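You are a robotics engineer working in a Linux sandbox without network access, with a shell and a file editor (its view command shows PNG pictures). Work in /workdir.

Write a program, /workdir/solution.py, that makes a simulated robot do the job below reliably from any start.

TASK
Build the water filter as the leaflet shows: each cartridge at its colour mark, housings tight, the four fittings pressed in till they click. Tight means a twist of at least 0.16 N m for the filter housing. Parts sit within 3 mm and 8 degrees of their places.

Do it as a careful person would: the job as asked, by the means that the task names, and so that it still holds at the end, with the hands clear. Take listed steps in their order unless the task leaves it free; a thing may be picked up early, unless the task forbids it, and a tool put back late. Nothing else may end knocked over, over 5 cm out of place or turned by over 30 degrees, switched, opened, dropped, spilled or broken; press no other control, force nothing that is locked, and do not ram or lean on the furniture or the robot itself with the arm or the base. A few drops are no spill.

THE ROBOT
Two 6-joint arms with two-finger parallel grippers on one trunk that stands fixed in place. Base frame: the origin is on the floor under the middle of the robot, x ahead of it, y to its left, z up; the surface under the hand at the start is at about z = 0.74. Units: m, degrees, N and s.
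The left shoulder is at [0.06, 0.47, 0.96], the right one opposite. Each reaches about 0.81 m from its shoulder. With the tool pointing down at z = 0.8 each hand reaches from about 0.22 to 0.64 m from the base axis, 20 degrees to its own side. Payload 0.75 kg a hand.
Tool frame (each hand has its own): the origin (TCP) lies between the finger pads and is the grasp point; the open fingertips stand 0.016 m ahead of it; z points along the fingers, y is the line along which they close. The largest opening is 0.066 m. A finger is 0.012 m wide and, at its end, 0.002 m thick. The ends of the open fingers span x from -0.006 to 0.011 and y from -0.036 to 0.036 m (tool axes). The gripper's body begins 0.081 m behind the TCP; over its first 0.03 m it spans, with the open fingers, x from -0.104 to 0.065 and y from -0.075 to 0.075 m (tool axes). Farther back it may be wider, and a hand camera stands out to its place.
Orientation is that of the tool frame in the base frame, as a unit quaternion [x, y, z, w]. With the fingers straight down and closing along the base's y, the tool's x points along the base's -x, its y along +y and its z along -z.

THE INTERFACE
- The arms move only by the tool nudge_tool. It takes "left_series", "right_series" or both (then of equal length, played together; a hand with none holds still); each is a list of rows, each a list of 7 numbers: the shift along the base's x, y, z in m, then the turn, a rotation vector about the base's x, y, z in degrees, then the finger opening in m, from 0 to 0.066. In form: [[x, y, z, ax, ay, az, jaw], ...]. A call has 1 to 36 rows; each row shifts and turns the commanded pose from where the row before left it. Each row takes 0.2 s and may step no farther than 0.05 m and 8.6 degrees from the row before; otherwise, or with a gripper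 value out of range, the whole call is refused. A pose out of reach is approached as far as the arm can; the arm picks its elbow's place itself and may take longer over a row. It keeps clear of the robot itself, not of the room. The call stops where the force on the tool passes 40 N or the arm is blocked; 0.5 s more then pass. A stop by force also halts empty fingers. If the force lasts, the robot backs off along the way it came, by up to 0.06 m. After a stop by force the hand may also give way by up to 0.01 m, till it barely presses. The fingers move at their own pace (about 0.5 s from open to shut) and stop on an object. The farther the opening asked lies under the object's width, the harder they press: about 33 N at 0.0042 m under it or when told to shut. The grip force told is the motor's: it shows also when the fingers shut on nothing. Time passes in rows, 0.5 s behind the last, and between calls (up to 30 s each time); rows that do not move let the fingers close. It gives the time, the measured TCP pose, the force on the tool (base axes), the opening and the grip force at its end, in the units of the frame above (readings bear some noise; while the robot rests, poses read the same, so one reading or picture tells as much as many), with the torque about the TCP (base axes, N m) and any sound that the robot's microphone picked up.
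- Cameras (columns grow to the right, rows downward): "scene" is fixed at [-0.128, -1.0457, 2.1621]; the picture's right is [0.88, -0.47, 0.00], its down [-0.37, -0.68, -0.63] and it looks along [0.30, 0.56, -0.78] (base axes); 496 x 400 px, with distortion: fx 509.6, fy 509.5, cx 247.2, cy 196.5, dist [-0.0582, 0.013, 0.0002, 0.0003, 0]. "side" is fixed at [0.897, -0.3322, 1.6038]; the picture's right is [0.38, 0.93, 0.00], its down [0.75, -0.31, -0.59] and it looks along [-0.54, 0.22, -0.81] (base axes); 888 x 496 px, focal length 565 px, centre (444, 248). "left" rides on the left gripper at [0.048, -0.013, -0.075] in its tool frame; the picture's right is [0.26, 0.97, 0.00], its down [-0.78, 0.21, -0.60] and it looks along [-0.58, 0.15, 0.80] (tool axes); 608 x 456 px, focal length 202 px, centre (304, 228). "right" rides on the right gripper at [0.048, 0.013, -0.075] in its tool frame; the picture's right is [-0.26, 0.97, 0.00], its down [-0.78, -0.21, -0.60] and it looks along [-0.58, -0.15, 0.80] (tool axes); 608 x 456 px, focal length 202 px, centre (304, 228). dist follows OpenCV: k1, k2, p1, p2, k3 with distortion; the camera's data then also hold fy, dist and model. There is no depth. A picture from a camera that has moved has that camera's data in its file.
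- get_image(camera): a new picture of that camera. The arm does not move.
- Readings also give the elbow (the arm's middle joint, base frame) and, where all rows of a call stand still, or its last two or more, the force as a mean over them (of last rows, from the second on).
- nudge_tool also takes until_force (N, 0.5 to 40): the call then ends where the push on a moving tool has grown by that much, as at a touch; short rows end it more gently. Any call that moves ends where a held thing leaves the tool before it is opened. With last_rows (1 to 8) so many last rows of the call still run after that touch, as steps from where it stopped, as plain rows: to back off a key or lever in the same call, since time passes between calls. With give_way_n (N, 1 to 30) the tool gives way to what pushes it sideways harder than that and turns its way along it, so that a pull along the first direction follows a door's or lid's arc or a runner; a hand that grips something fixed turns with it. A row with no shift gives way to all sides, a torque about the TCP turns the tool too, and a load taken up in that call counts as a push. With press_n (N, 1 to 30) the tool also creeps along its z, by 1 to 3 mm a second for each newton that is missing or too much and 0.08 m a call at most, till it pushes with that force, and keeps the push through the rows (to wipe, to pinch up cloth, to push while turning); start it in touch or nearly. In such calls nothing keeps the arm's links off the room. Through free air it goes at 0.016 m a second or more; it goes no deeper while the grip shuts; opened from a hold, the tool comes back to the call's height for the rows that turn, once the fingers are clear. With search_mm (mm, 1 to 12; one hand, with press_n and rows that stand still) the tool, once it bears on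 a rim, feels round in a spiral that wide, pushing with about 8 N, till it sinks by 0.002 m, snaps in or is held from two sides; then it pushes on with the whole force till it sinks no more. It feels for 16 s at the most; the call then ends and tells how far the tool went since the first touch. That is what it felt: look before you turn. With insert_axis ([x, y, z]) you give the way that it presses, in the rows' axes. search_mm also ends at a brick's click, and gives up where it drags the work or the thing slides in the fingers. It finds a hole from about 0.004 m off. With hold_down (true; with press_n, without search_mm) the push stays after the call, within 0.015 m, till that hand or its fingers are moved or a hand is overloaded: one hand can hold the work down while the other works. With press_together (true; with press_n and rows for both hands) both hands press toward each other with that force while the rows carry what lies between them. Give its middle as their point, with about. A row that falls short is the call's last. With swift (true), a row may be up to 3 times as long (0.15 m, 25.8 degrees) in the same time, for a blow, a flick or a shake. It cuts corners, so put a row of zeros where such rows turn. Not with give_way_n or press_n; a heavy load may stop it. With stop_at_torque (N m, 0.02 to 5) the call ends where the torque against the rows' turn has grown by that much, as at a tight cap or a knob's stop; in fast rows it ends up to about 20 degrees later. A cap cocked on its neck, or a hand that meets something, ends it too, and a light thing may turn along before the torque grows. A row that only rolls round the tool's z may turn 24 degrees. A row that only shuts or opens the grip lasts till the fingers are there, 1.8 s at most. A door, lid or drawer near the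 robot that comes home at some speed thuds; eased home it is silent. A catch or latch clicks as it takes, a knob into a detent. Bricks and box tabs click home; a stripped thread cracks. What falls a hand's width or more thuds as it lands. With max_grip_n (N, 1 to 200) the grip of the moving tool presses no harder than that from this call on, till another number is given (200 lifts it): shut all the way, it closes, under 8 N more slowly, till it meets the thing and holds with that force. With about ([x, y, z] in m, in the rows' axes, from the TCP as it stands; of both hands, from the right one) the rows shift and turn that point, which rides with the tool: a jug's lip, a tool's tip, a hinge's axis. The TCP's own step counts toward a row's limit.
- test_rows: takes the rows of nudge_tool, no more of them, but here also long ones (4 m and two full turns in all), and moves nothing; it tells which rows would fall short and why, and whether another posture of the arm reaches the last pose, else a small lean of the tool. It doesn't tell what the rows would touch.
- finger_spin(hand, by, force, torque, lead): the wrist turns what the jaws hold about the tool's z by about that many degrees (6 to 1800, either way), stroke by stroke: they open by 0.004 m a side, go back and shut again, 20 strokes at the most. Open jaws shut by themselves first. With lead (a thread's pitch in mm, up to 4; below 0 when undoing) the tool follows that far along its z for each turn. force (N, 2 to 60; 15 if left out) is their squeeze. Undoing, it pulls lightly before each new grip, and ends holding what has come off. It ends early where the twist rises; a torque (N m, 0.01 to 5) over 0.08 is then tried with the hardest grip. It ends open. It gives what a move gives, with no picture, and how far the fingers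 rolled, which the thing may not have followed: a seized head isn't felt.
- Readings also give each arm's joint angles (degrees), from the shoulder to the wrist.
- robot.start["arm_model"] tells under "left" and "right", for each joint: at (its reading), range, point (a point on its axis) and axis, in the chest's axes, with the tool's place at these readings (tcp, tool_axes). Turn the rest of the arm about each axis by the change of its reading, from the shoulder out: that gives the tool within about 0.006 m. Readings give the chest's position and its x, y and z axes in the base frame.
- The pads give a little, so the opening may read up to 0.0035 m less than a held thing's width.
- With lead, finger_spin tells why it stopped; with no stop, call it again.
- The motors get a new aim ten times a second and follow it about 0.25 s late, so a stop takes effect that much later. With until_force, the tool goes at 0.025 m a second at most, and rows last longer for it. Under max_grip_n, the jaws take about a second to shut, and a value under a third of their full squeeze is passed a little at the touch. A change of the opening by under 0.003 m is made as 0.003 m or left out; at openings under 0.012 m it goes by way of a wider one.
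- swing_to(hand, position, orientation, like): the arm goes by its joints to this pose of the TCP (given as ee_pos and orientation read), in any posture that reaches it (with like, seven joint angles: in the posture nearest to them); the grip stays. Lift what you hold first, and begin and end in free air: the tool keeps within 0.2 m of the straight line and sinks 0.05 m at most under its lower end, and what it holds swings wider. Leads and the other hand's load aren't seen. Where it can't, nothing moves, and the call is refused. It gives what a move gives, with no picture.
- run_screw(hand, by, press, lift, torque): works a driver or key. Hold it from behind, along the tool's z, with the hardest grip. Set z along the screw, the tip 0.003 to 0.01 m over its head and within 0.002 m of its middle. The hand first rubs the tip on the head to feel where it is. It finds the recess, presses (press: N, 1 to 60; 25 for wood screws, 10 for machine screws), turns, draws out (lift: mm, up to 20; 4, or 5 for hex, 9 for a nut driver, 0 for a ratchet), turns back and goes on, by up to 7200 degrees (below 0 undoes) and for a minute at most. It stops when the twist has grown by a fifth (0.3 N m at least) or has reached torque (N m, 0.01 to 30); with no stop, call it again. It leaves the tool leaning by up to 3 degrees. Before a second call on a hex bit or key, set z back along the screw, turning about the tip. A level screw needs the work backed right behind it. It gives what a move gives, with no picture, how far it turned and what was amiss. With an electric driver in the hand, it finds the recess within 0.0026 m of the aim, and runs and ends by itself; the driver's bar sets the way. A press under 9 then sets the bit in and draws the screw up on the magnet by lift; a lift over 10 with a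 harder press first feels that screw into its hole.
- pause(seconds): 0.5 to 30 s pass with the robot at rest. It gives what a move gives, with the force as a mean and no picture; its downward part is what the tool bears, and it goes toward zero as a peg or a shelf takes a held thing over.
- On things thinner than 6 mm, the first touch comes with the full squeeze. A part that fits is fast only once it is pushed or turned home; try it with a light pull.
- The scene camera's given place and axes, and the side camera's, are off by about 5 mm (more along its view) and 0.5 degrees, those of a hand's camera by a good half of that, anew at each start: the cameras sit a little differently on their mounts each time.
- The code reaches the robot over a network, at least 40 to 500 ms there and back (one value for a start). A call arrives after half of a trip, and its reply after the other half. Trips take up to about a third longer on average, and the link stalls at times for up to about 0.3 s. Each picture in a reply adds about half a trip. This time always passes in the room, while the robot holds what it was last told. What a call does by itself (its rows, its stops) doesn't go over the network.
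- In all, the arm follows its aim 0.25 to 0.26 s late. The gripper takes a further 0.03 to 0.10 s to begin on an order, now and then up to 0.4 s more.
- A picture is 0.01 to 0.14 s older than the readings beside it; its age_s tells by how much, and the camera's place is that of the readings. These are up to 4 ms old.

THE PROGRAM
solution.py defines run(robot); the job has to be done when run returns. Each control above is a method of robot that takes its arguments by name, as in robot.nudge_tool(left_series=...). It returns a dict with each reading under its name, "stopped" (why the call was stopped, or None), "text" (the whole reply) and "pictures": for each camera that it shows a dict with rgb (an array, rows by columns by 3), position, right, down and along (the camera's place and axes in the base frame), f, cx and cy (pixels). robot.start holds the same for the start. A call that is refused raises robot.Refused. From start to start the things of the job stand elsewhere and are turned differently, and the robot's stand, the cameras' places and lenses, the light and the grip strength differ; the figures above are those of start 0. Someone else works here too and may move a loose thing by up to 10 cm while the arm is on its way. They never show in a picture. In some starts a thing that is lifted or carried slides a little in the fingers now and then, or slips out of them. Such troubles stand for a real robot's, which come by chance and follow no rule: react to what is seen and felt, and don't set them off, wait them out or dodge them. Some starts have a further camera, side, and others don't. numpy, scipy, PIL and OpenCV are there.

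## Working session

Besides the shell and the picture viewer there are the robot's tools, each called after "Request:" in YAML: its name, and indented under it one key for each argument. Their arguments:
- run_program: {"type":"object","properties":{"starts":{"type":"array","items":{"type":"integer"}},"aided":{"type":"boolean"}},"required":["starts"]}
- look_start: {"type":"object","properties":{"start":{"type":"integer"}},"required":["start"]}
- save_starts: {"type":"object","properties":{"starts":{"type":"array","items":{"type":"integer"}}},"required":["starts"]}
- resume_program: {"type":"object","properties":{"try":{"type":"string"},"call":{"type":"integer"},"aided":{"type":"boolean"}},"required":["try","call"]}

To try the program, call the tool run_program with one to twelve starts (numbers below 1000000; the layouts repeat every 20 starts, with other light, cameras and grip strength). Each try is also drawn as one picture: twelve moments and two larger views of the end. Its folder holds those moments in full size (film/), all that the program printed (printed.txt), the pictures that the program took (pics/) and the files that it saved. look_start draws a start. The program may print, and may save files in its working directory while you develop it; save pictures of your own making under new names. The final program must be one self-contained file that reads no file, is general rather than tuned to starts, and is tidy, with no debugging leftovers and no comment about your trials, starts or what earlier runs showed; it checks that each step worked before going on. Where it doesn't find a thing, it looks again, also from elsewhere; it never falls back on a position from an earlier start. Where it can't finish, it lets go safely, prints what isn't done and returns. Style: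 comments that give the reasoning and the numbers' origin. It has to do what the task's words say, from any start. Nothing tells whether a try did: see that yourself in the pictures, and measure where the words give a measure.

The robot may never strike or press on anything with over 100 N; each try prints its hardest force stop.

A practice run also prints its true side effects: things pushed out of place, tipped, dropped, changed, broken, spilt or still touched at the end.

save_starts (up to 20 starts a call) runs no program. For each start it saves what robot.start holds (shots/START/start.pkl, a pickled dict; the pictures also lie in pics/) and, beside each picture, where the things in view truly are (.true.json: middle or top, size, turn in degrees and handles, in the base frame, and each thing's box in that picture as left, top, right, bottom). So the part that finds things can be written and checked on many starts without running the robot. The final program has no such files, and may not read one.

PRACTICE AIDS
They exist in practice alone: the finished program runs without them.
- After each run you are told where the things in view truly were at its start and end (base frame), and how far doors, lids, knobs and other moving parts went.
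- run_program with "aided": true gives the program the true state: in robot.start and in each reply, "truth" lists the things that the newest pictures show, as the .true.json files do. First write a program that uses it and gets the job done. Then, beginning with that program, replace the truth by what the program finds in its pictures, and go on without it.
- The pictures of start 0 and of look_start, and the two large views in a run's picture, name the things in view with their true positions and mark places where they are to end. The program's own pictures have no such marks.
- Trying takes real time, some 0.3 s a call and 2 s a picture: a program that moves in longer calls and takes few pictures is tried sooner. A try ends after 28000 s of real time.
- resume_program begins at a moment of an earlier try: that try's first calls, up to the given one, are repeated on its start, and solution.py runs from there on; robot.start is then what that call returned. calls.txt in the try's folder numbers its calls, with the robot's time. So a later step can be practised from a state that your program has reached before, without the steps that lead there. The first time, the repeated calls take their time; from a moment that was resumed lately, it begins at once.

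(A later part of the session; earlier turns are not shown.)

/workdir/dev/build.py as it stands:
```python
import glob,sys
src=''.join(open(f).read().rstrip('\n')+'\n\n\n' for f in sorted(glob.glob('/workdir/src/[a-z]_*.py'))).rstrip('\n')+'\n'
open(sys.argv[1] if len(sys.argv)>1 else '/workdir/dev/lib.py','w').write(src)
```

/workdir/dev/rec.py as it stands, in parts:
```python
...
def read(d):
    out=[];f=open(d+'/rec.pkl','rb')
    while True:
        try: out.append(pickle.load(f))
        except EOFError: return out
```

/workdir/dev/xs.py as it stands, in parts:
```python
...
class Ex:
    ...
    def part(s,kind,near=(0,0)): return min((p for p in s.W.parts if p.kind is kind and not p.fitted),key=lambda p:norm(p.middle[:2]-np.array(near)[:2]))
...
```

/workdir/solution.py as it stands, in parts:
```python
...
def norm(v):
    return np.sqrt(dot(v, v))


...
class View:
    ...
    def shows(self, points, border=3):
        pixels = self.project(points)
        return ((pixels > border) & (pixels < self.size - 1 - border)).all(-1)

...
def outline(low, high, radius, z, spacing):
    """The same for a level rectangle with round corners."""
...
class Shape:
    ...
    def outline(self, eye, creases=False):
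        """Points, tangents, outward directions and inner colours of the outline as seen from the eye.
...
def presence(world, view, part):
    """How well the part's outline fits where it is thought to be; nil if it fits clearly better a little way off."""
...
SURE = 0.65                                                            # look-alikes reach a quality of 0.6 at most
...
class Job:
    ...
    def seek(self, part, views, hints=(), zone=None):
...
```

```bash
cd /workdir && sed -n 265,455p runs/037_start140/log.txt | cut -c1-170
```

```text
#394 t1125 DONE hou11 in 209
#394 t1125 CHECKPOINT 12
#394 t1125 STEP elb12 [5.1 -364.6 8.1] tilt 90 wall 4734
#394 t1125  route elbow 11.4 right row 159 [([129, -15, 33], 0)] 
#397 t1135   confirm True 0.87 moved [-0.4 0.7 0.2] B[4.8 -363.8 8.3] t89 y-6
#402 t1144   hold w31.1 lean 15 B[7.0 -364.1 8.3] t89 y-6
#403 t1146   drew True calls 1 F [-0.4, 0.2, -3.2] off [0.2 0.7 28.5]
#404 t1146   LOW share 0.00
#404 t1146   inhand 0.49/0.49/0.57 at [0.4 -342.4 38.2] moved [-0.6 -0.4 1.3] B[6.6 -363.7 38.1] t90 y-6 w31.1
#404 t1146  route elbow 8.8 right row 159 [([129, -15, 33], 0)] 
#406 t1154   LOW share 0.47
#406 t1154   inhand 0.25/0.28/0.28 at [128.0 -13.9 60.7] moved [0.0 0.0 -0.0] B[119.7 -11.7 81.2] t0 y165 w31.0
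#408 t1158   push 1.5 err [1.2 0.2 0.3 -0.2 0.4 0.1] B[121.9 -12.5 61.3] t0 y165 Fz2.3 
#409 t1158   LOW share 0.46
#409 t1158   inhand 0.16/0.20/0.21 at [130.0 -14.8 40.8] moved [0.0 0.0 -0.0] B[122.0 -12.5 61.3] t0 y165 w31.0
#410 t1160   push 1 err [1.7 -0.3 5.1 0.4 -0.1 0.0] B[121.7 -12.9 58.7] t0 y165 Fz6.8 
#411 t1164   let go
#411 t1164  route elbow 2.1 right row 23  
#413 t1171   confirm False 0.00 moved [0.0 0.0 0.0] B[120.0 -12.6 53.5] t0 y165
#417 t1180    seek 2 q0.56 [120.4 -17.7 51.9] B[120.4 -17.7 51.9] t0 y-165
#417 t1180    seek 2 q0.03 [120.2 -13.6 51.4] B[120.2 -13.6 51.4] t5 y167
#419 t1185    seek 3 q0.14 [310.1 140.1 9.5] B[310.1 140.1 9.5] t0 y92
#424 t1204    seek 5 q0.57 [120.5 -17.8 52.0] B[120.5 -17.8 52.0] t0 y-164
#424 t1204    seek 3 q0.09 [120.8 -14.4 51.4] B[120.8 -14.4 51.4] t4 y173
#426 t1209    seek 6 q0.12 [255.5 -64.9 20.5] B[255.5 -64.9 20.5] t0 y10
#430 t1219    seek 8 q0.54 [120.6 -17.8 52.1] B[120.6 -17.8 52.1] t0 y-164
#430 t1219    seek 4 q0.02 [120.8 -13.9 52.5] B[120.8 -13.9 52.5] t3 y169
#430 t1219    seek 8 q0.06 [126.9 -127.8 41.3] B[126.9 -127.8 41.3] t78 y-3
#434 t1231    seek 10 q0.56 [120.6 -17.8 52.2] B[120.6 -17.8 52.2] t0 y-164
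#434 t1231    seek 4 q0.05 [120.8 -13.9 52.6] B[120.8 -13.9 52.6] t3 y169
#434 t1231    seek 10 q0.07 [-73.8 252.7 -3.0] B[-73.8 252.7 -3.0] t90 y43
#440 t1252    seek 12 q0.56 [120.6 -17.8 52.1] B[120.6 -17.8 52.1] t0 y-164
#440 t1252    seek 4 q0.05 [120.8 -13.9 52.6] B[120.8 -13.9 52.6] t3 y169
#440 t1252    seek 12 q0.05 [-62.3 133.9 -3.0] B[-62.3 133.9 -3.0] t90 y15
#444 t1264    seek 14 q0.58 [120.6 -17.8 52.2] B[120.6 -17.8 52.2] t0 y-164
#444 t1264    seek 4 q0.05 [120.8 -13.9 52.6] B[120.8 -13.9 52.6] t3 y169
#444 t1264    seek 14 q0.19 [270.3 -561.0 -3.0] B[270.3 -561.0 -3.0] t90 y81
#446 t1275   LOW share 0.00
#449 t1284    seek 16 q0.57 [120.6 -17.8 52.1] B[120.6 -17.8 52.1] t0 y-164
#449 t1284    seek 4 q0.05 [120.8 -13.9 52.6] B[120.8 -13.9 52.6] t3 y169
#449 t1284    seek 16 q0.07 [172.5 -75.9 39.4] B[172.5 -75.9 39.4] t90 y71
#454 t1301    seek 18 q0.58 [120.6 -17.8 52.1] B[120.6 -17.8 52.1] t0 y-164
#454 t1301    seek 4 q0.05 [120.8 -13.9 52.6] B[120.8 -13.9 52.6] t3 y169
#454 t1301    seek 18 q0.02 [139.4 74.6 53.5] B[139.4 74.6 53.5] t1 y-3
#458 t1316    seek 20 q0.58 [120.7 -17.8 52.2] B[120.7 -17.8 52.2] t0 y-165
#458 t1316    seek 4 q0.05 [120.8 -13.9 52.6] B[120.8 -13.9 52.6] t3 y169
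#458 t1316    seek 20 q0.01 [376.0 -516.3 -3.0] B[376.0 -516.3 -3.0] t90 y-103
#460 t1322   LOW share 0.00
#463 t1332    seek 22 q0.56 [120.6 -17.8 52.1] B[120.6 -17.8 52.1] t0 y-164
#463 t1332    seek 4 q0.05 [120.8 -13.9 52.6] B[120.8 -13.9 52.6] t3 y169
#463 t1332    seek 22 q-0.83 [58.2 -289.4 19.9] B[58.2 -289.4 19.9] t4 y-4
#466 t1343   LOW share 0.28
#469 t1350   LOW share 0.00
#469 t1350    seek 24 q0.56 [120.6 -17.8 52.1] B[120.6 -17.8 52.1] t0 y-164
#469 t1350    seek 4 q0.05 [120.8 -13.9 52.6] B[120.8 -13.9 52.6] t3 y169
#469 t1350 TROUBLE the elbow is not to be found
#469 t1350  recover
#471 t1355 STEP elb12 [120.0 -12.6 53.5] tilt 0 wall 5314
#476 t1372    seek 2 q0.41 [121.3 -17.6 51.9] B[121.3 -17.6 51.9] t0 y-165
#476 t1372    seek 2 q0.05 [121.0 -13.1 53.4] B[121.0 -13.1 53.4] t0 y164
#478 t1378    seek 3 q0.16 [244.4 -11.2 51.9] B[244.4 -11.2 51.9] t0 y8
#480 t1383   LOW share 0.40
#482 t1387    seek 5 q0.52 [121.1 -17.7 52.2] B[121.1 -17.7 52.2] t0 y-166
#482 t1387    seek 3 q0.02 [121.1 -13.3 53.4] B[121.1 -13.3 53.4] t0 y163
#484 t1395    seek 6 q0.09 [139.1 75.9 53.4] B[139.1 75.9 53.4] t0 y7
#486 t1403 TROUBLE no free way for the arm
#486 t1403  recover
#488 t1406 STEP elb12 [139.1 75.9 53.4] tilt 0 wall 5457
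#492 t1414    seek 2 q0.42 [121.1 -18.0 52.0] B[121.1 -18.0 52.0] t0 y-164
#492 t1414    seek 2 q0.04 [140.5 79.7 53.4] B[140.5 79.7 53.4] t0 y14
#494 t1420    seek 3 q0.25 [126.7 -22.2 43.3] B[126.7 -22.2 43.3] t77 y-167
#498 t1429    seek 5 q0.09 [135.2 -47.3 39.4] B[135.2 -47.3 39.4] t90 y-162
#498 t1429    seek 3 q0.07 [144.1 79.4 53.4] B[144.1 79.4 53.4] t1 y10
#501 t1444    seek 6 q0.02 [50.0 -289.5 19.9] B[50.0 -289.5 19.9] t4 y-0
#504 t1454   LOW share 0.31
#506 t1459    seek 8 q0.38 [121.0 -17.7 52.2] B[121.0 -17.7 52.2] t0 y-166
#506 t1459    seek 4 q0.03 [139.1 75.0 53.5] B[139.1 75.0 53.5] t0 y-1
#506 t1459    seek 8 q-0.02 [127.4 -124.4 39.4] B[127.4 -124.4 39.4] t90 y60
#510 t1470    seek 10 q0.12 [137.4 -14.5 53.3] B[137.4 -14.5 53.3] t0 y9
#510 t1470    seek 4 q0.03 [139.1 75.0 53.5] B[139.1 75.0 53.5] t0 y-1
#510 t1470    seek 10 q0.06 [359.4 -278.6 -3.0] B[359.4 -278.6 -3.0] t90 y-102
#512 t1479   LOW share 0.00
#515 t1488    seek 12 q0.43 [121.0 -17.8 52.2] B[121.0 -17.8 52.2] t0 y-166
#515 t1488    seek 4 q0.03 [139.1 75.0 53.5] B[139.1 75.0 53.5] t0 y-1
#515 t1488    seek 12 q-0.00 [130.9 134.1 39.4] B[130.9 134.1 39.4] t90 y58
#520 t1503    seek 14 q0.43 [120.8 -17.5 53.1] B[120.8 -17.5 53.1] t0 y-167
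#520 t1503    seek 4 q0.03 [139.1 75.0 53.5] B[139.1 75.0 53.5] t0 y-1
#520 t1503    seek 14 q-0.87 [23.1 -195.7 19.9] B[23.1 -195.7 19.9] t4 y-1
#524 t1515    seek 16 q0.18 [120.5 -16.0 51.9] B[120.5 -16.0 51.9] t0 y-144
#524 t1515    seek 4 q0.03 [139.1 75.0 53.5] B[139.1 75.0 53.5] t0 y-1
#524 t1515    seek 16 q-1.00 [139.1 75.0 53.5] B[139.1 75.0 53.5] t0 y-1
#529 t1532    seek 18 q0.46 [121.0 -17.7 52.2] B[121.0 -17.7 52.2] t0 y-166
#529 t1532    seek 4 q0.03 [139.1 75.0 53.5] B[139.1 75.0 53.5] t0 y-1
#529 t1532    seek 18 q-0.03 [121.3 -77.0 39.4] B[121.3 -77.0 39.4] t90 y132
#535 t1553   LOW share 0.00
#535 t1553    seek 20 q0.43 [121.0 -17.9 52.1] B[121.0 -17.9 52.1] t0 y-164
#535 t1553    seek 4 q0.03 [139.1 75.0 53.5] B[139.1 75.0 53.5] t0 y-1
#535 t1553    seek 20 q-1.00 [139.1 75.0 53.5] B[139.1 75.0 53.5] t0 y-1
#540 t1570   LOW share 0.49
#540 t1570    seek 22 q0.46 [121.0 -17.7 52.2] B[121.0 -17.7 52.2] t0 y-166
#540 t1570    seek 4 q0.03 [139.1 75.0 53.5] B[139.1 75.0 53.5] t0 y-1
#540 t1570    seek 22 q-1.00 [403.7 -233.2 9.5] B[403.7 -233.2 9.5] t0 y-179
#544 t1586    seek 24 q0.36 [121.0 -17.7 52.0] B[121.0 -17.7 52.0] t0 y-159
#544 t1586    seek 4 q0.03 [139.1 75.0 53.5] B[139.1 75.0 53.5] t0 y-1
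#544 t1586 TROUBLE the elbow is not to be found
#544 t1586  recover
#546 t1590 STEP elb12 [139.1 75.9 53.4] tilt 0 wall 5894
#550 t1600    seek 2 q0.10 [309.3 168.9 -3.0] B[309.3 168.9 -3.0] t90 y79
#550 t1600    seek 2 q0.02 [135.8 75.3 53.4] B[135.8 75.3 53.4] t0 y-8
#553 t1612    seek 3 q0.20 [137.8 -14.3 53.4] B[137.8 -14.3 53.4] t0 y-0
#557 t1619    seek 5 q0.15 [137.6 -13.4 53.4] B[137.6 -13.4 53.4] t1 y7
#557 t1619    seek 3 q0.04 [136.3 75.1 53.5] B[136.3 75.1 53.5] t1 y-6
#560 t1631    seek 6 q0.16 [282.0 37.9 9.5] B[282.0 37.9 9.5] t0 y-41
#562 t1636   LOW share 0.29
#564 t1640    seek 8 q0.13 [144.8 -46.6 39.4] B[144.8 -46.6 39.4] t90 y-165
#564 t1640    seek 4 q0.05 [138.3 75.2 53.5] B[138.3 75.2 53.5] t0 y-1
#564 t1640    seek 8 q0.03 [-37.5 173.0 8.0] B[-37.5 173.0 8.0] t90 y161
#568 t1652    seek 10 q0.14 [140.1 -26.2 39.4] B[140.1 -26.2 39.4] t90 y-158
#568 t1652    seek 4 q0.05 [138.3 75.2 53.5] B[138.3 75.2 53.5] t0 y-1
#568 t1652    seek 10 q-0.23 [330.8 -202.3 -3.0] B[330.8 -202.3 -3.0] t90 y-144
#570 t1660   LOW share 0.00
#573 t1670    seek 12 q0.14 [137.4 -14.4 53.4] B[137.4 -14.4 53.4] t0 y5
#573 t1670    seek 4 q0.05 [138.3 75.2 53.5] B[138.3 75.2 53.5] t0 y-1
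#573 t1670    seek 12 q0.11 [313.5 -531.9 9.5] B[313.5 -531.9 9.5] t0 y171
#576 t1682   LOW share 0.00
#578 t1687    seek 14 q0.37 [121.2 -18.4 52.0] B[121.2 -18.4 52.0] t0 y-165
#578 t1687    seek 4 q0.05 [138.3 75.2 53.5] B[138.3 75.2 53.5] t0 y-1
#578 t1687    seek 14 q0.06 [150.2 -79.3 39.4] B[150.2 -79.3 39.4] t90 y4
#582 t1699    seek 16 q0.43 [120.7 -17.9 52.2] B[120.7 -17.9 52.2] t0 y-165
#582 t1699    seek 4 q0.05 [138.3 75.2 53.5] B[138.3 75.2 53.5] t0 y-1
#582 t1699    seek 16 q-0.81 [22.9 -193.6 19.9] B[22.9 -193.6 19.9] t4 y-1
#587 t1714    seek 18 q0.44 [120.8 -17.9 52.2] B[120.8 -17.9 52.2] t0 y-166
#587 t1714    seek 4 q0.05 [138.3 75.2 53.5] B[138.3 75.2 53.5] t0 y-1
#587 t1714    seek 18 q0.04 [143.1 136.1 39.4] B[143.1 136.1 39.4] t90 y-8
#591 t1726   LOW share 0.00
#591 t1726    seek 20 q0.42 [120.8 -17.9 52.2] B[120.8 -17.9 52.2] t0 y-165
#591 t1726    seek 4 q0.05 [138.3 75.2 53.5] B[138.3 75.2 53.5] t0 y-1
#591 t1726    seek 20 q0.04 [115.9 31.5 39.4] B[115.9 31.5 39.4] t90 y-140
#596 t1743    seek 22 q0.43 [120.9 -18.0 52.2] B[120.9 -18.0 52.2] t0 y-165
#596 t1743    seek 4 q0.05 [138.3 75.2 53.5] B[138.3 75.2 53.5] t0 y-1
#596 t1743    seek 22 q-0.13 [159.6 -133.2 39.4] B[159.6 -133.2 39.4] t90 y-169
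#600 t1758    seek 24 q0.46 [120.7 -17.9 52.3] B[120.7 -17.9 52.3] t0 y-165
#600 t1758    seek 4 q0.05 [138.3 75.2 53.5] B[138.3 75.2 53.5] t0 y-1
#600 t1758 TROUBLE the elbow is not to be found
#600 t1758  recover
#602 t1762 STEP elb12 [139.1 75.9 53.4] tilt 0 wall 6239
#606 t1771    seek 2 q0.62 [120.8 -18.2 54.0] B[120.8 -18.2 54.0] t3 y-167
#606 t1771    seek 2 q0.07 [137.6 71.2 53.4] B[137.6 71.2 53.4] t0 y6
#609 t1782    seek 3 q0.57 [120.6 -17.9 53.1] B[120.6 -17.9 53.1] t1 y-167
#613 t1791    seek 5 q0.53 [121.0 -18.0 52.3] B[121.0 -18.0 52.3] t0 y-166
#613 t1791    seek 3 q0.05 [136.6 74.1 53.4] B[136.6 74.1 53.4] t0 y24
#616 t1804    seek 6 q0.23 [243.5 94.9 35.9] B[243.5 94.9 35.9] t0 y-80
#621 t1822    seek 8 q0.56 [120.7 -18.0 52.4] B[120.7 -18.0 52.4] t0 y-166
#621 t1822    seek 4 q0.02 [136.0 74.7 53.3] B[136.0 74.7 53.3] t0 y26
#621 t1822    seek 8 q0.19 [79.8 -98.9 8.0] B[79.8 -98.9 8.0] t90 y126
#625 t1837    seek 10 q0.55 [120.9 -17.8 52.3] B[120.9 -17.8 52.3] t0 y-165
#625 t1837    seek 4 q0.02 [136.0 74.7 53.3] B[136.0 74.7 53.3] t0 y26
#625 t1837    seek 10 q0.05 [293.0 -200.7 9.5] B[293.0 -200.7 9.5] t0 y-21
#630 t1855    seek 12 q0.54 [121.0 -18.0 52.3] B[121.0 -18.0 52.3] t0 y-166
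#630 t1855    seek 4 q0.02 [136.0 74.7 53.3] B[136.0 74.7 53.3] t0 y26
#630 t1855    seek 12 q0.06 [394.3 -299.1 -3.0] B[394.3 -299.1 -3.0] t90 y-121
#635 t1874    seek 14 q0.54 [121.0 -18.0 52.3] B[121.0 -18.0 52.3] t0 y-166
#635 t1874    seek 4 q0.02 [136.0 74.7 53.3] B[136.0 74.7 53.3] t0 y26
#635 t1874    seek 14 q0.12 [203.3 -407.8 8.0] B[203.3 -407.8 8.0] t90 y-8
#638 t1887   LOW share 0.00
#641 t1896    seek 16 q0.56 [121.0 -18.0 52.3] B[121.0 -18.0 52.3] t0 y-166
#641 t1896    seek 4 q0.02 [136.0 74.7 53.3] B[136.0 74.7 53.3] t0 y26
#641 t1896    seek 16 q0.02 [253.3 -550.0 -3.0] B[253.3 -550.0 -3.0] t90 y-40
#646 t1913    seek 18 q0.56 [121.0 -18.0 52.3] B[121.0 -18.0 52.3] t0 y-166
#646 t1913    seek 4 q0.02 [136.0 74.7 53.3] B[136.0 74.7 53.3] t0 y26
#646 t1913    seek 18 q0.03 [212.7 -140.8 39.4] B[212.7 -140.8 39.4] t90 y-25
#652 t1936   LOW share 0.00
#652 t1936    seek 20 q0.60 [121.0 -18.0 52.3] B[121.0 -18.0 52.3] t0 y-166
#652 t1936   hunted elbow q0.60 [121.0 -18.0 52.3] B[121.0 -18.0 52.3] t0 y-166
#652 t1936  route elbow 2.1 right row 23  
#655 t1946   confirm True 0.52 moved [0.2 -0.1 -0.1] B[121.2 -18.1 52.2] t0 y-166
#659 t1953   hold w14.5 lean 15 B[121.1 -17.7 52.2] t0 y-166
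#661 t1957   drew True calls 2 F [-0.3, 0.1, -2.4] off [-0.7 -0.8 25.9]
#662 t1957   inhand 0.41/0.41/0.42 at [128.7 -17.0 58.6] moved [0.2 -0.3 1.0] B[120.6 -18.9 79.2] t1 y-166 w14.5
#662 t1957  route elbow 0.7 right row 23  
#664 t1960   inhand 0.45/0.47/0.48 at [127.6 71.5 56.2] moved [0.1 0.1 -0.1] B[119.1 71.6 76.7] t0 y-180 w14.5
#669 t1969   push 1.5 err [0.1 -0.4 -1.2 -0.1 0.2 0.1] B[120.4 72.0 60.0] t0 y-180 Fz2.3 
#670 t1969   inhand 0.51/0.53/0.54 at [128.7 72.2 39.3] moved [-0.2 0.2 -0.1] B[120.2 72.2 59.8] t0 y-180 w14.5
#671 t1971   push 5 err [0.1 -0.0 1.4 -0.3 0.0 -0.2] B[120.4 72.3 53.5] t0 y-180 Fz9.5 
#672 t1973   push 12 err [0.1 -0.0 1.4 -0.0 0.0 -0.2] B[120.4 72.4 53.5] t0 y-180 Fz10.2 
#673 t1974   sent r {'may_stop': True}  {'heard': 'snap'}
#673 t1974   push 18 err [0.1 -0.4 0.3 0.2 0.0 -0.2] B[120.4 72.0 52.4] t0 y-180 Fz17.3 
#674 t1978   let go
#674 t1978 DONE elb12 in 853
#674 t1978 CHECKPOINT 13
#674 t1978 STEP met13 [46.3 -227.6 18.3] tilt 0 wall 6721
```

```bash
cd /workdir && grep -n "def hunt" -A62 solution.py; grep -n "not to be found" -B40 -A6 solution.py | head -150
```

```text
1871:    def hunt(self, part, hints=()):
1872-        """Looks for a part where it was; then, round by round, at one look-alike and over one more stretch of the table."""
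1873-        def unvisited(points, margin=0):
1874-            return workspace(points, margin) & (norm((points[..., None, :] - visited)[..., :2]).min(-1) > 50 - margin)
1875-
1876-        visited, hints = [np.maximum(part.middle, (-np.inf, -np.inf, 0))], [part.pose, *hints]
1877-        sides, stations = self.looks(visited[0], [part]), sorted(STATIONS, key=lambda at: -norm(at - visited[0]))
1878-        close, far = list(islice(sides, 4 if part.kind is SPOUT else 2)), []          # thin chrome takes more pictures
1879-        while True:
1880-            self.seek(part, close + far, hints, workspace)
1881-            found = (part.quality > max(SURE + 0.16 - 0.015 * len(close + far), SURE - 0.07)
1882-                     and any(view.shows(part.middle) and norm(view.eye - part.middle) < 300 for view in close + far))
1883-            if found:
1884-                part.misses = 0
1885-            elif part.misses < 2 or not stations:
1886-                # In shade, or white on white, only an outline shows. That will do where the part is expected.
1887-                self.seek(part, close, hints)
1888-                found = any(presence(self.world, view, part) > 0.3 for view in close)
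1889-            twins = [other for other in self.world.parts if other.kind is part.kind and other is not part and not other.lost]
1890-            if found and all(norm(twin.middle - part.middle) > 12 for twin in twins):
1891-                part.lost, part.verified = False, True
1892-                part.oriented |= part.kind is SPOUT
1893-                return
1894-            if not stations:
1895-                part.pose, part.lost = hints[0], True
1896-                raise Trouble(f'the {part.kind.name} is not to be found')
1897-            close += islice(sides, len(close) < 4)
1898-            self.seek(part, close + far, zone=unvisited)
1899-            visited.append(part.middle)
1900-            for target in (visited[-1], stations.pop()):
1901-                far += islice(self.looks(target, [part]), 1)
1902-
1903-    # -- moving them
1904-    def pick(self, arm, part, row):
1905-        """Takes the part, unless the look from just above shows that the plan no longer fits."""
1906-        kind = part.kind
1907-        grasp = kind.grasps[row, taking_costs(self.world, arm, part)[row].argmin()]
1908-        planned, back = part.pose @ grasp, shift(-kind.back[row] * Z)
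1909-        arm.jaw, arm.row = kind.jaw[row], row
1910-        self.move(arm, planned @ back)
1911-        view = arm.look()
1912-        if not (self.confirm(part, view) or part.verified):
1913-            return self.hunt(part)
1914-        for other in self.world.parts:
1915-            if other is not part and self.gone(other, view):
1916-                return self.hunt(other)
1917-        tool = part.pose @ grasp
1918-        change = difference(tool, planned)
1919-        if norm(change[:3]) > 6 or norm(change[3:]) > 8 * DEG:
1920-            return
1921-        arm.settle(tool @ back, 2.5)
1922-        arm.line(tool, rest=2)
1923-        arm.settle(tool, 1.4, 1)
1924-        arm.grip(0)
1925-        arm.send(max_grip_n=200)
1926-        part.verified = False
1927-        # The jaws centre a part between them; a seal also rolls till the pinch is on its diameter.
1928-        miss = place(arm.tool() - tool)
1929-        part.pose = shift(miss * [1, 1, 0] if kind is SEAL else miss @ tool[:3, 1] * tool[:3, 1]) @ part.pose
1930-        arm.hold(part)
1931-        if not (arm.holds(kind.width[row]) and draw(arm)):
1932-            let_go(arm, kind.jaw[row], kind.back[row])
1933-            part.lost, part.misses = True, part.misses + 1
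1856-            return False
1857-        spread = part.spread + doubt(shift(part.middle), part.pose, (1, 1, 0.2), (0.5, 0.5, 2))
1858-        if part.kind is not SPOUT:                                      # chrome from the side misleads
1859-            _, part.pose, part.spread = fit(self.world, [view], part, part.pose, spread, (5, 2.5, 1.2))
1860-        if part.kind is METER:
1861-            part.pose = part.pose @ read_dial(self.world, [view], part)
1862-        return True
1863-
1864-    def gone(self, part, view):
1865-        """Whether a loose part ought to be in plain view and is not: someone may have put it in the hand's way."""
1866-        return (not (part.fitted or part.verified or part.lost) and norm(part.middle - view.eye) < 280
1867-                and view.sees(carry(part.pose, part.shape.skin), self.world, [part]).mean() > 0.6
1868-                and colour_score([Evidence(view, self.world, part)], part.shape, part.pose[None])[0] < -0.2
1869-                and presence(self.world, view, part) < 0.2)
1870-
1871-    def hunt(self, part, hints=()):
1872-        """Looks for a part where it was; then, round by round, at one look-alike and over one more stretch of the table."""
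1873-        def unvisited(points, margin=0):
1874-            return workspace(points, margin) & (norm((points[..., None, :] - visited)[..., :2]).min(-1) > 50 - margin)
1875-
1876-        visited, hints = [np.maximum(part.middle, (-np.inf, -np.inf, 0))], [part.pose, *hints]
1877-        sides, stations = self.looks(visited[0], [part]), sorted(STATIONS, key=lambda at: -norm(at - visited[0]))
1878-        close, far = list(islice(sides, 4 if part.kind is SPOUT else 2)), []          # thin chrome takes more pictures
1879-        while True:
1880-            self.seek(part, close + far, hints, workspace)
1881-            found = (part.quality > max(SURE + 0.16 - 0.015 * len(close + far), SURE - 0.07)
1882-                     and any(view.shows(part.middle) and norm(view.eye - part.middle) < 300 for view in close + far))
1883-            if found:
1884-                part.misses = 0
1885-            elif part.misses < 2 or not stations:
1886-                # In shade, or white on white, only an outline shows. That will do where the part is expected.
1887-                self.seek(part, close, hints)
1888-                found = any(presence(self.world, view, part) > 0.3 for view in close)
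1889-            twins = [other for other in self.world.parts if other.kind is part.kind and other is not part and not other.lost]
1890-            if found and all(norm(twin.middle - part.middle) > 12 for twin in twins):
1891-                part.lost, part.verified = False, True
1892-                part.oriented |= part.kind is SPOUT
1893-                return
1894-            if not stations:
1895-                part.pose, part.lost = hints[0], True
1896:                raise Trouble(f'the {part.kind.name} is not to be found')
1897-            close += islice(sides, len(close) < 4)
1898-            self.seek(part, close + far, zone=unvisited)
1899-            visited.append(part.middle)
1900-            for target in (visited[-1], stations.pop()):
1901-                far += islice(self.looks(target, [part]), 1)
1902-
```

```bash
cd /workdir && grep -n "^SURE" solution.py; for f in runs/03[2-7]_start*/log.txt; do awk -v f=$f '/STEP/{s=$4} /seek/{q=$5; sub("q","",q); if (q+0>0.40 && q+0<0.70 && $4>=5) print f, s, $1, $4, $5, $6,$7,$8,$12,$13} /hunted/{print f, "   HUNTED", $1,$4,$5,$6,$7,$8}' $f; done | grep -v 037_start140 | sed 's/runs\///; s/\/log.txt//' | awk '{if($2=="HUNTED"){if(last==$1)print; last=""} else {print; last=$1}}' | head -90
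```

```text
1748:SURE = 0.65                                                            # look-alikes reach a quality of 0.6 at most
034_start118 sea0 #125 5 q0.54 [83.4 119.5 44.9] t0/34 
034_start118 sea0 #127 6 q0.47 [83.2 120.1 44.9] t0/34 
034_start118 sea0 #131 8 q0.42 [192.3 24.6 51.3] t24/20 
034_start118 sea0 #135 10 q0.42 [192.3 24.6 51.3] t24/20 
034_start118 sea0 #141 12 q0.42 [192.3 24.6 51.3] t24/20 
034_start118 sea0 #141 12 q0.45 [190.8 25.5 50.6] t24/26 
034_start118 sea0 #145 14 q0.60 [191.0 25.5 51.6] t24/24 
034_start118    HUNTED #149 seal q0.70 [190.8 25.5 51.7]
035_start123 spo14 #611 6 q0.69 [183.3 -338.3 70.8] t4 y-101
035_start123 spo14 #611 6 q0.50 [210.6 -278.0 70.8] t4 y53
035_start123 spo14 #615 8 q0.54 [183.3 -338.3 70.8] t4 y-101
035_start123 spo14 #619 10 q0.54 [183.3 -338.3 70.8] t4 y-101
035_start123 spo14 #623 12 q0.52 [183.3 -338.3 70.8] t4 y-101
035_start123 spo14 #627 14 q0.50 [183.3 -338.3 70.8] t4 y-101
035_start123 spo14 #631 16 q0.50 [183.3 -338.3 70.8] t4 y-101
035_start123 spo14 #636 18 q0.47 [183.3 -338.3 70.8] t4 y-101
035_start123 spo14 #642 20 q0.47 [183.3 -338.3 70.8] t4 y-101
035_start123 spo14 #648 22 q0.48 [170.0 -332.5 70.8] t4 y-126
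035_start123 spo14 #652 24 q0.48 [170.0 -332.5 70.8] t4 y-126
035_start123    HUNTED #652 spout q0.60 [183.7 -338.4 70.8]
```

```bash
cd /workdir && python3 - <<'E'
import glob
old='''                # In shade, or white on white, only an outline shows. That will do where the part is expected.
                self.seek(part, close, hints)
                found = any(presence(self.world, view, part) > 0.3 for view in close)
'''
new='''                # Where the part is expected less will do: a fair match in several views or, as in shade, just its outline.
                found = len(close + far) > 4 and part.quality > SURE - 0.15 and norm(part.middle - visited[0]) < 20
                if not found:
                    self.seek(part, close, hints)
                    found = any(presence(self.world, view, part) > 0.3 for view in close)
'''
n=0
for f in glob.glob('src/*.py'):
    s=open(f).read()
    if old in s:
        open(f,'w').write(s.replace(old,new)); n+=1; print(f)
print(n)
E
python3 dev/build.py solution.py && python3 -c "
import importlib.util as u
s=u.spec_from_file_location('s','solution.py');m=u.module_from_spec(s);s.loader.exec_module(m);print('import ok', m.run)" && (python3 -m pyflakes solution.py 2>&1 | head); grep -n "def seek" -A32 solution.py; tail -75 solution.py; cp -r src bak/src_038; cp solution.py bak/solution_038.py
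```

```text
src/i_job.py
1
import ok <function run at 0x7fba89f3f060>
python3.13: No module named pyflakes
1839:    def seek(self, part, views, hints=(), zone=None):
1840-        part.quality, part.pose, part.spread = find(self.world, views, part, hints, zone)
1841-        if part.kind is METER:
1842-            part.oriented = False
1843-            part.pose = part.pose @ read_dial(self.world, views, part)
1844-        if part.kind is SPOUT and part.pose[2, 2] > 0.95:                # a hole fixes its stem better than pictures do
1845-            for holder in SPOUT_HOLDERS:
1846-                pose = standing(self.world, holder, turn(Z, heading(part.pose)))
1847-                if norm(place(pose - part.pose)) < 8:
1848-                    pinned = doubt(pose, pose, (0.3, 0.3, 0.3), (0.7, 0.7, 10))
1849-                    pose = fit(self.world, views, part, pose, pinned, (10, 5, 2.5, 1.2))[1]
1850-                    part.pose = standing(self.world, holder, turn(Z, heading(pose)))
1851-                    part.quality += 0.15                                # and a look-alike will hardly stand just there
1852-
1853-    def confirm(self, part, view):
1854-        """Whether the part is where it is thought to be; if so, its pose is refined."""
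1855-        if presence(self.world, view, part) < 0.3:
1856-            return False
1857-        spread = part.spread + doubt(shift(part.middle), part.pose, (1, 1, 0.2), (0.5, 0.5, 2))
1858-        if part.kind is not SPOUT:                                      # chrome from the side misleads
1859-            _, part.pose, part.spread = fit(self.world, [view], part, part.pose, spread, (5, 2.5, 1.2))
1860-        if part.kind is METER:
1861-            part.pose = part.pose @ read_dial(self.world, [view], part)
1862-        return True
1863-
1864-    def gone(self, part, view):
1865-        """Whether a loose part ought to be in plain view and is not: someone may have put it in the hand's way."""
1866-        return (not (part.fitted or part.verified or part.lost) and norm(part.middle - view.eye) < 280
1867-                and view.sees(carry(part.pose, part.shape.skin), self.world, [part]).mean() > 0.6
1868-                and colour_score([Evidence(view, self.world, part)], part.shape, part.pose[None])[0] < -0.2
1869-                and presence(self.world, view, part) < 0.2)
1870-
1871-    def hunt(self, part, hints=()):
            world.jolt(0.3)
            arm.look()
            arm.grip(0)
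            while strain < 0.35 and azimuth > short / 2 - longest / 2:
                left = HOME - 25 * DEG - housing.turned
                brisk = left > short
                azimuth = max(azimuth - max(left, short), -longest / 2)
                housing.turned += sweep(arm, seat, grasp, azimuth, housing.turned, 1 if brisk else 0.3, rest=1 if brisk else 2,
                                        bend=arm.bend(-2 * Z, place(seat.pose)), max_grip_n=200 if brisk else 20)
                if not arm.holds(52):
                    raise Trouble('the fingers missed the housing')
                strain = 0.0 if brisk else max(strain + arm.twist - 0.24, 0)      # single readings scatter by 0.1
            arm.relax()
            arm.grip(OPEN)
        housing.pose, housing.tight = seat.pose, True
        let_go(arm, OPEN, 50)
        world.jolt(2)
        next(self.looks(carry(world.manifold, np.array([*SOCKETS['meter'], DECK]))))

    def steps(self):
        """The leaflet's steps in their order: kind of part, spot and skill. The middle neck is the hardest to get at.

        The spout's tube rolls by up to 4 degrees to the left in the pads as it is lifted, and is fast once it has clicked.
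        """
        def spot(at, z, lift, depth, yaw=0, tilt=0):
            return Spot(shift((*at[:2], z)) @ turn(Z, yaw * DEG), lift, depth, world=self.world, tilt=tilt)

        necks, marks = ([row[k] for k in (1, 0, 2)] for row in (NECKS, self.marks))
        return ([(SEAL, spot(neck, NECK_TOP, 17, 0, tilt=12), hook) for neck in necks]
                + [(mark, spot(neck, 36, 32, 22), lower) for neck, mark in zip(necks, marks)]
                + [(PLUG, spot(neck, 108, 22, 12), lower) for neck in necks]
                + [(HOUSING, spot(neck, 40 + THREAD, 92, 5.4), lower) for neck in necks]
                + [(ELBOW, spot(SOCKETS['elbow'], 31.6, 26, 16, 180), press), (METER, spot(SOCKETS['meter'], 31.6, 26, 16), press),
                   (SPOUT, spot(SOCKETS['spout'], 31, 38, 16, -92), press), (WHEEL, spot(SOCKETS['wheel'], 40, 23, 13), press)])

    def do(self, kind, goal, skill):
        loose = [part for part in self.world.parts if part.kind is kind and not part.fitted]
        if loose:
            part = min(loose, key=lambda part: self.effort(part, goal) + 100 * part.lost)
            part.verified, part.oriented = False, kind not in (METER, SPOUT)       # it may have been brushed since
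            self.persist(self.install, part, goal, skill)
            if kind is HOUSING:
                self.persist(self.screw, part, place(goal.local) * [1, 1, 0])

    def retire(self):
        """Leaves the hands empty and clear of the work. A part for which no place is found goes straight down."""
        if any(arm.part for arm in self.arms):
            with suppress(*self.faults):
                self.persist(self.recover)
        for arm in self.arms:
            with suppress(*self.faults):
                if arm.part:
                    arm.line(aim(arm, Spot(resting(self.world, arm.part.shape, arm.part.pose))), may_stop=True, until_force=15)
                    let_go(arm, arm.width + 14, 45)
                self.persist(self.park, arm)


def run(robot):
    cv2.setNumThreads(1)                                                # waiting threads would count as time in the room
    job = None
    try:
        job = Job(robot)
        job.survey()
        steps = job.steps()
        for step in steps + steps[-len(FITTINGS):]:                     # again for a fitting that has been knocked loose
            job.do(*step)
    except (Trouble, robot.Refused, ValueError, TimeoutError) as trouble:
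        print(f'Stopped: {trouble}.')
    undone = list(STOCK)
    if job:
        job.retire()
        for part in job.world.parts:
            if part.fitted and part.tight:
                undone.remove(part.kind)
    print('Not done: ' + ', '.join(kind.name for kind in undone) if undone else 'The filter is built.')
```

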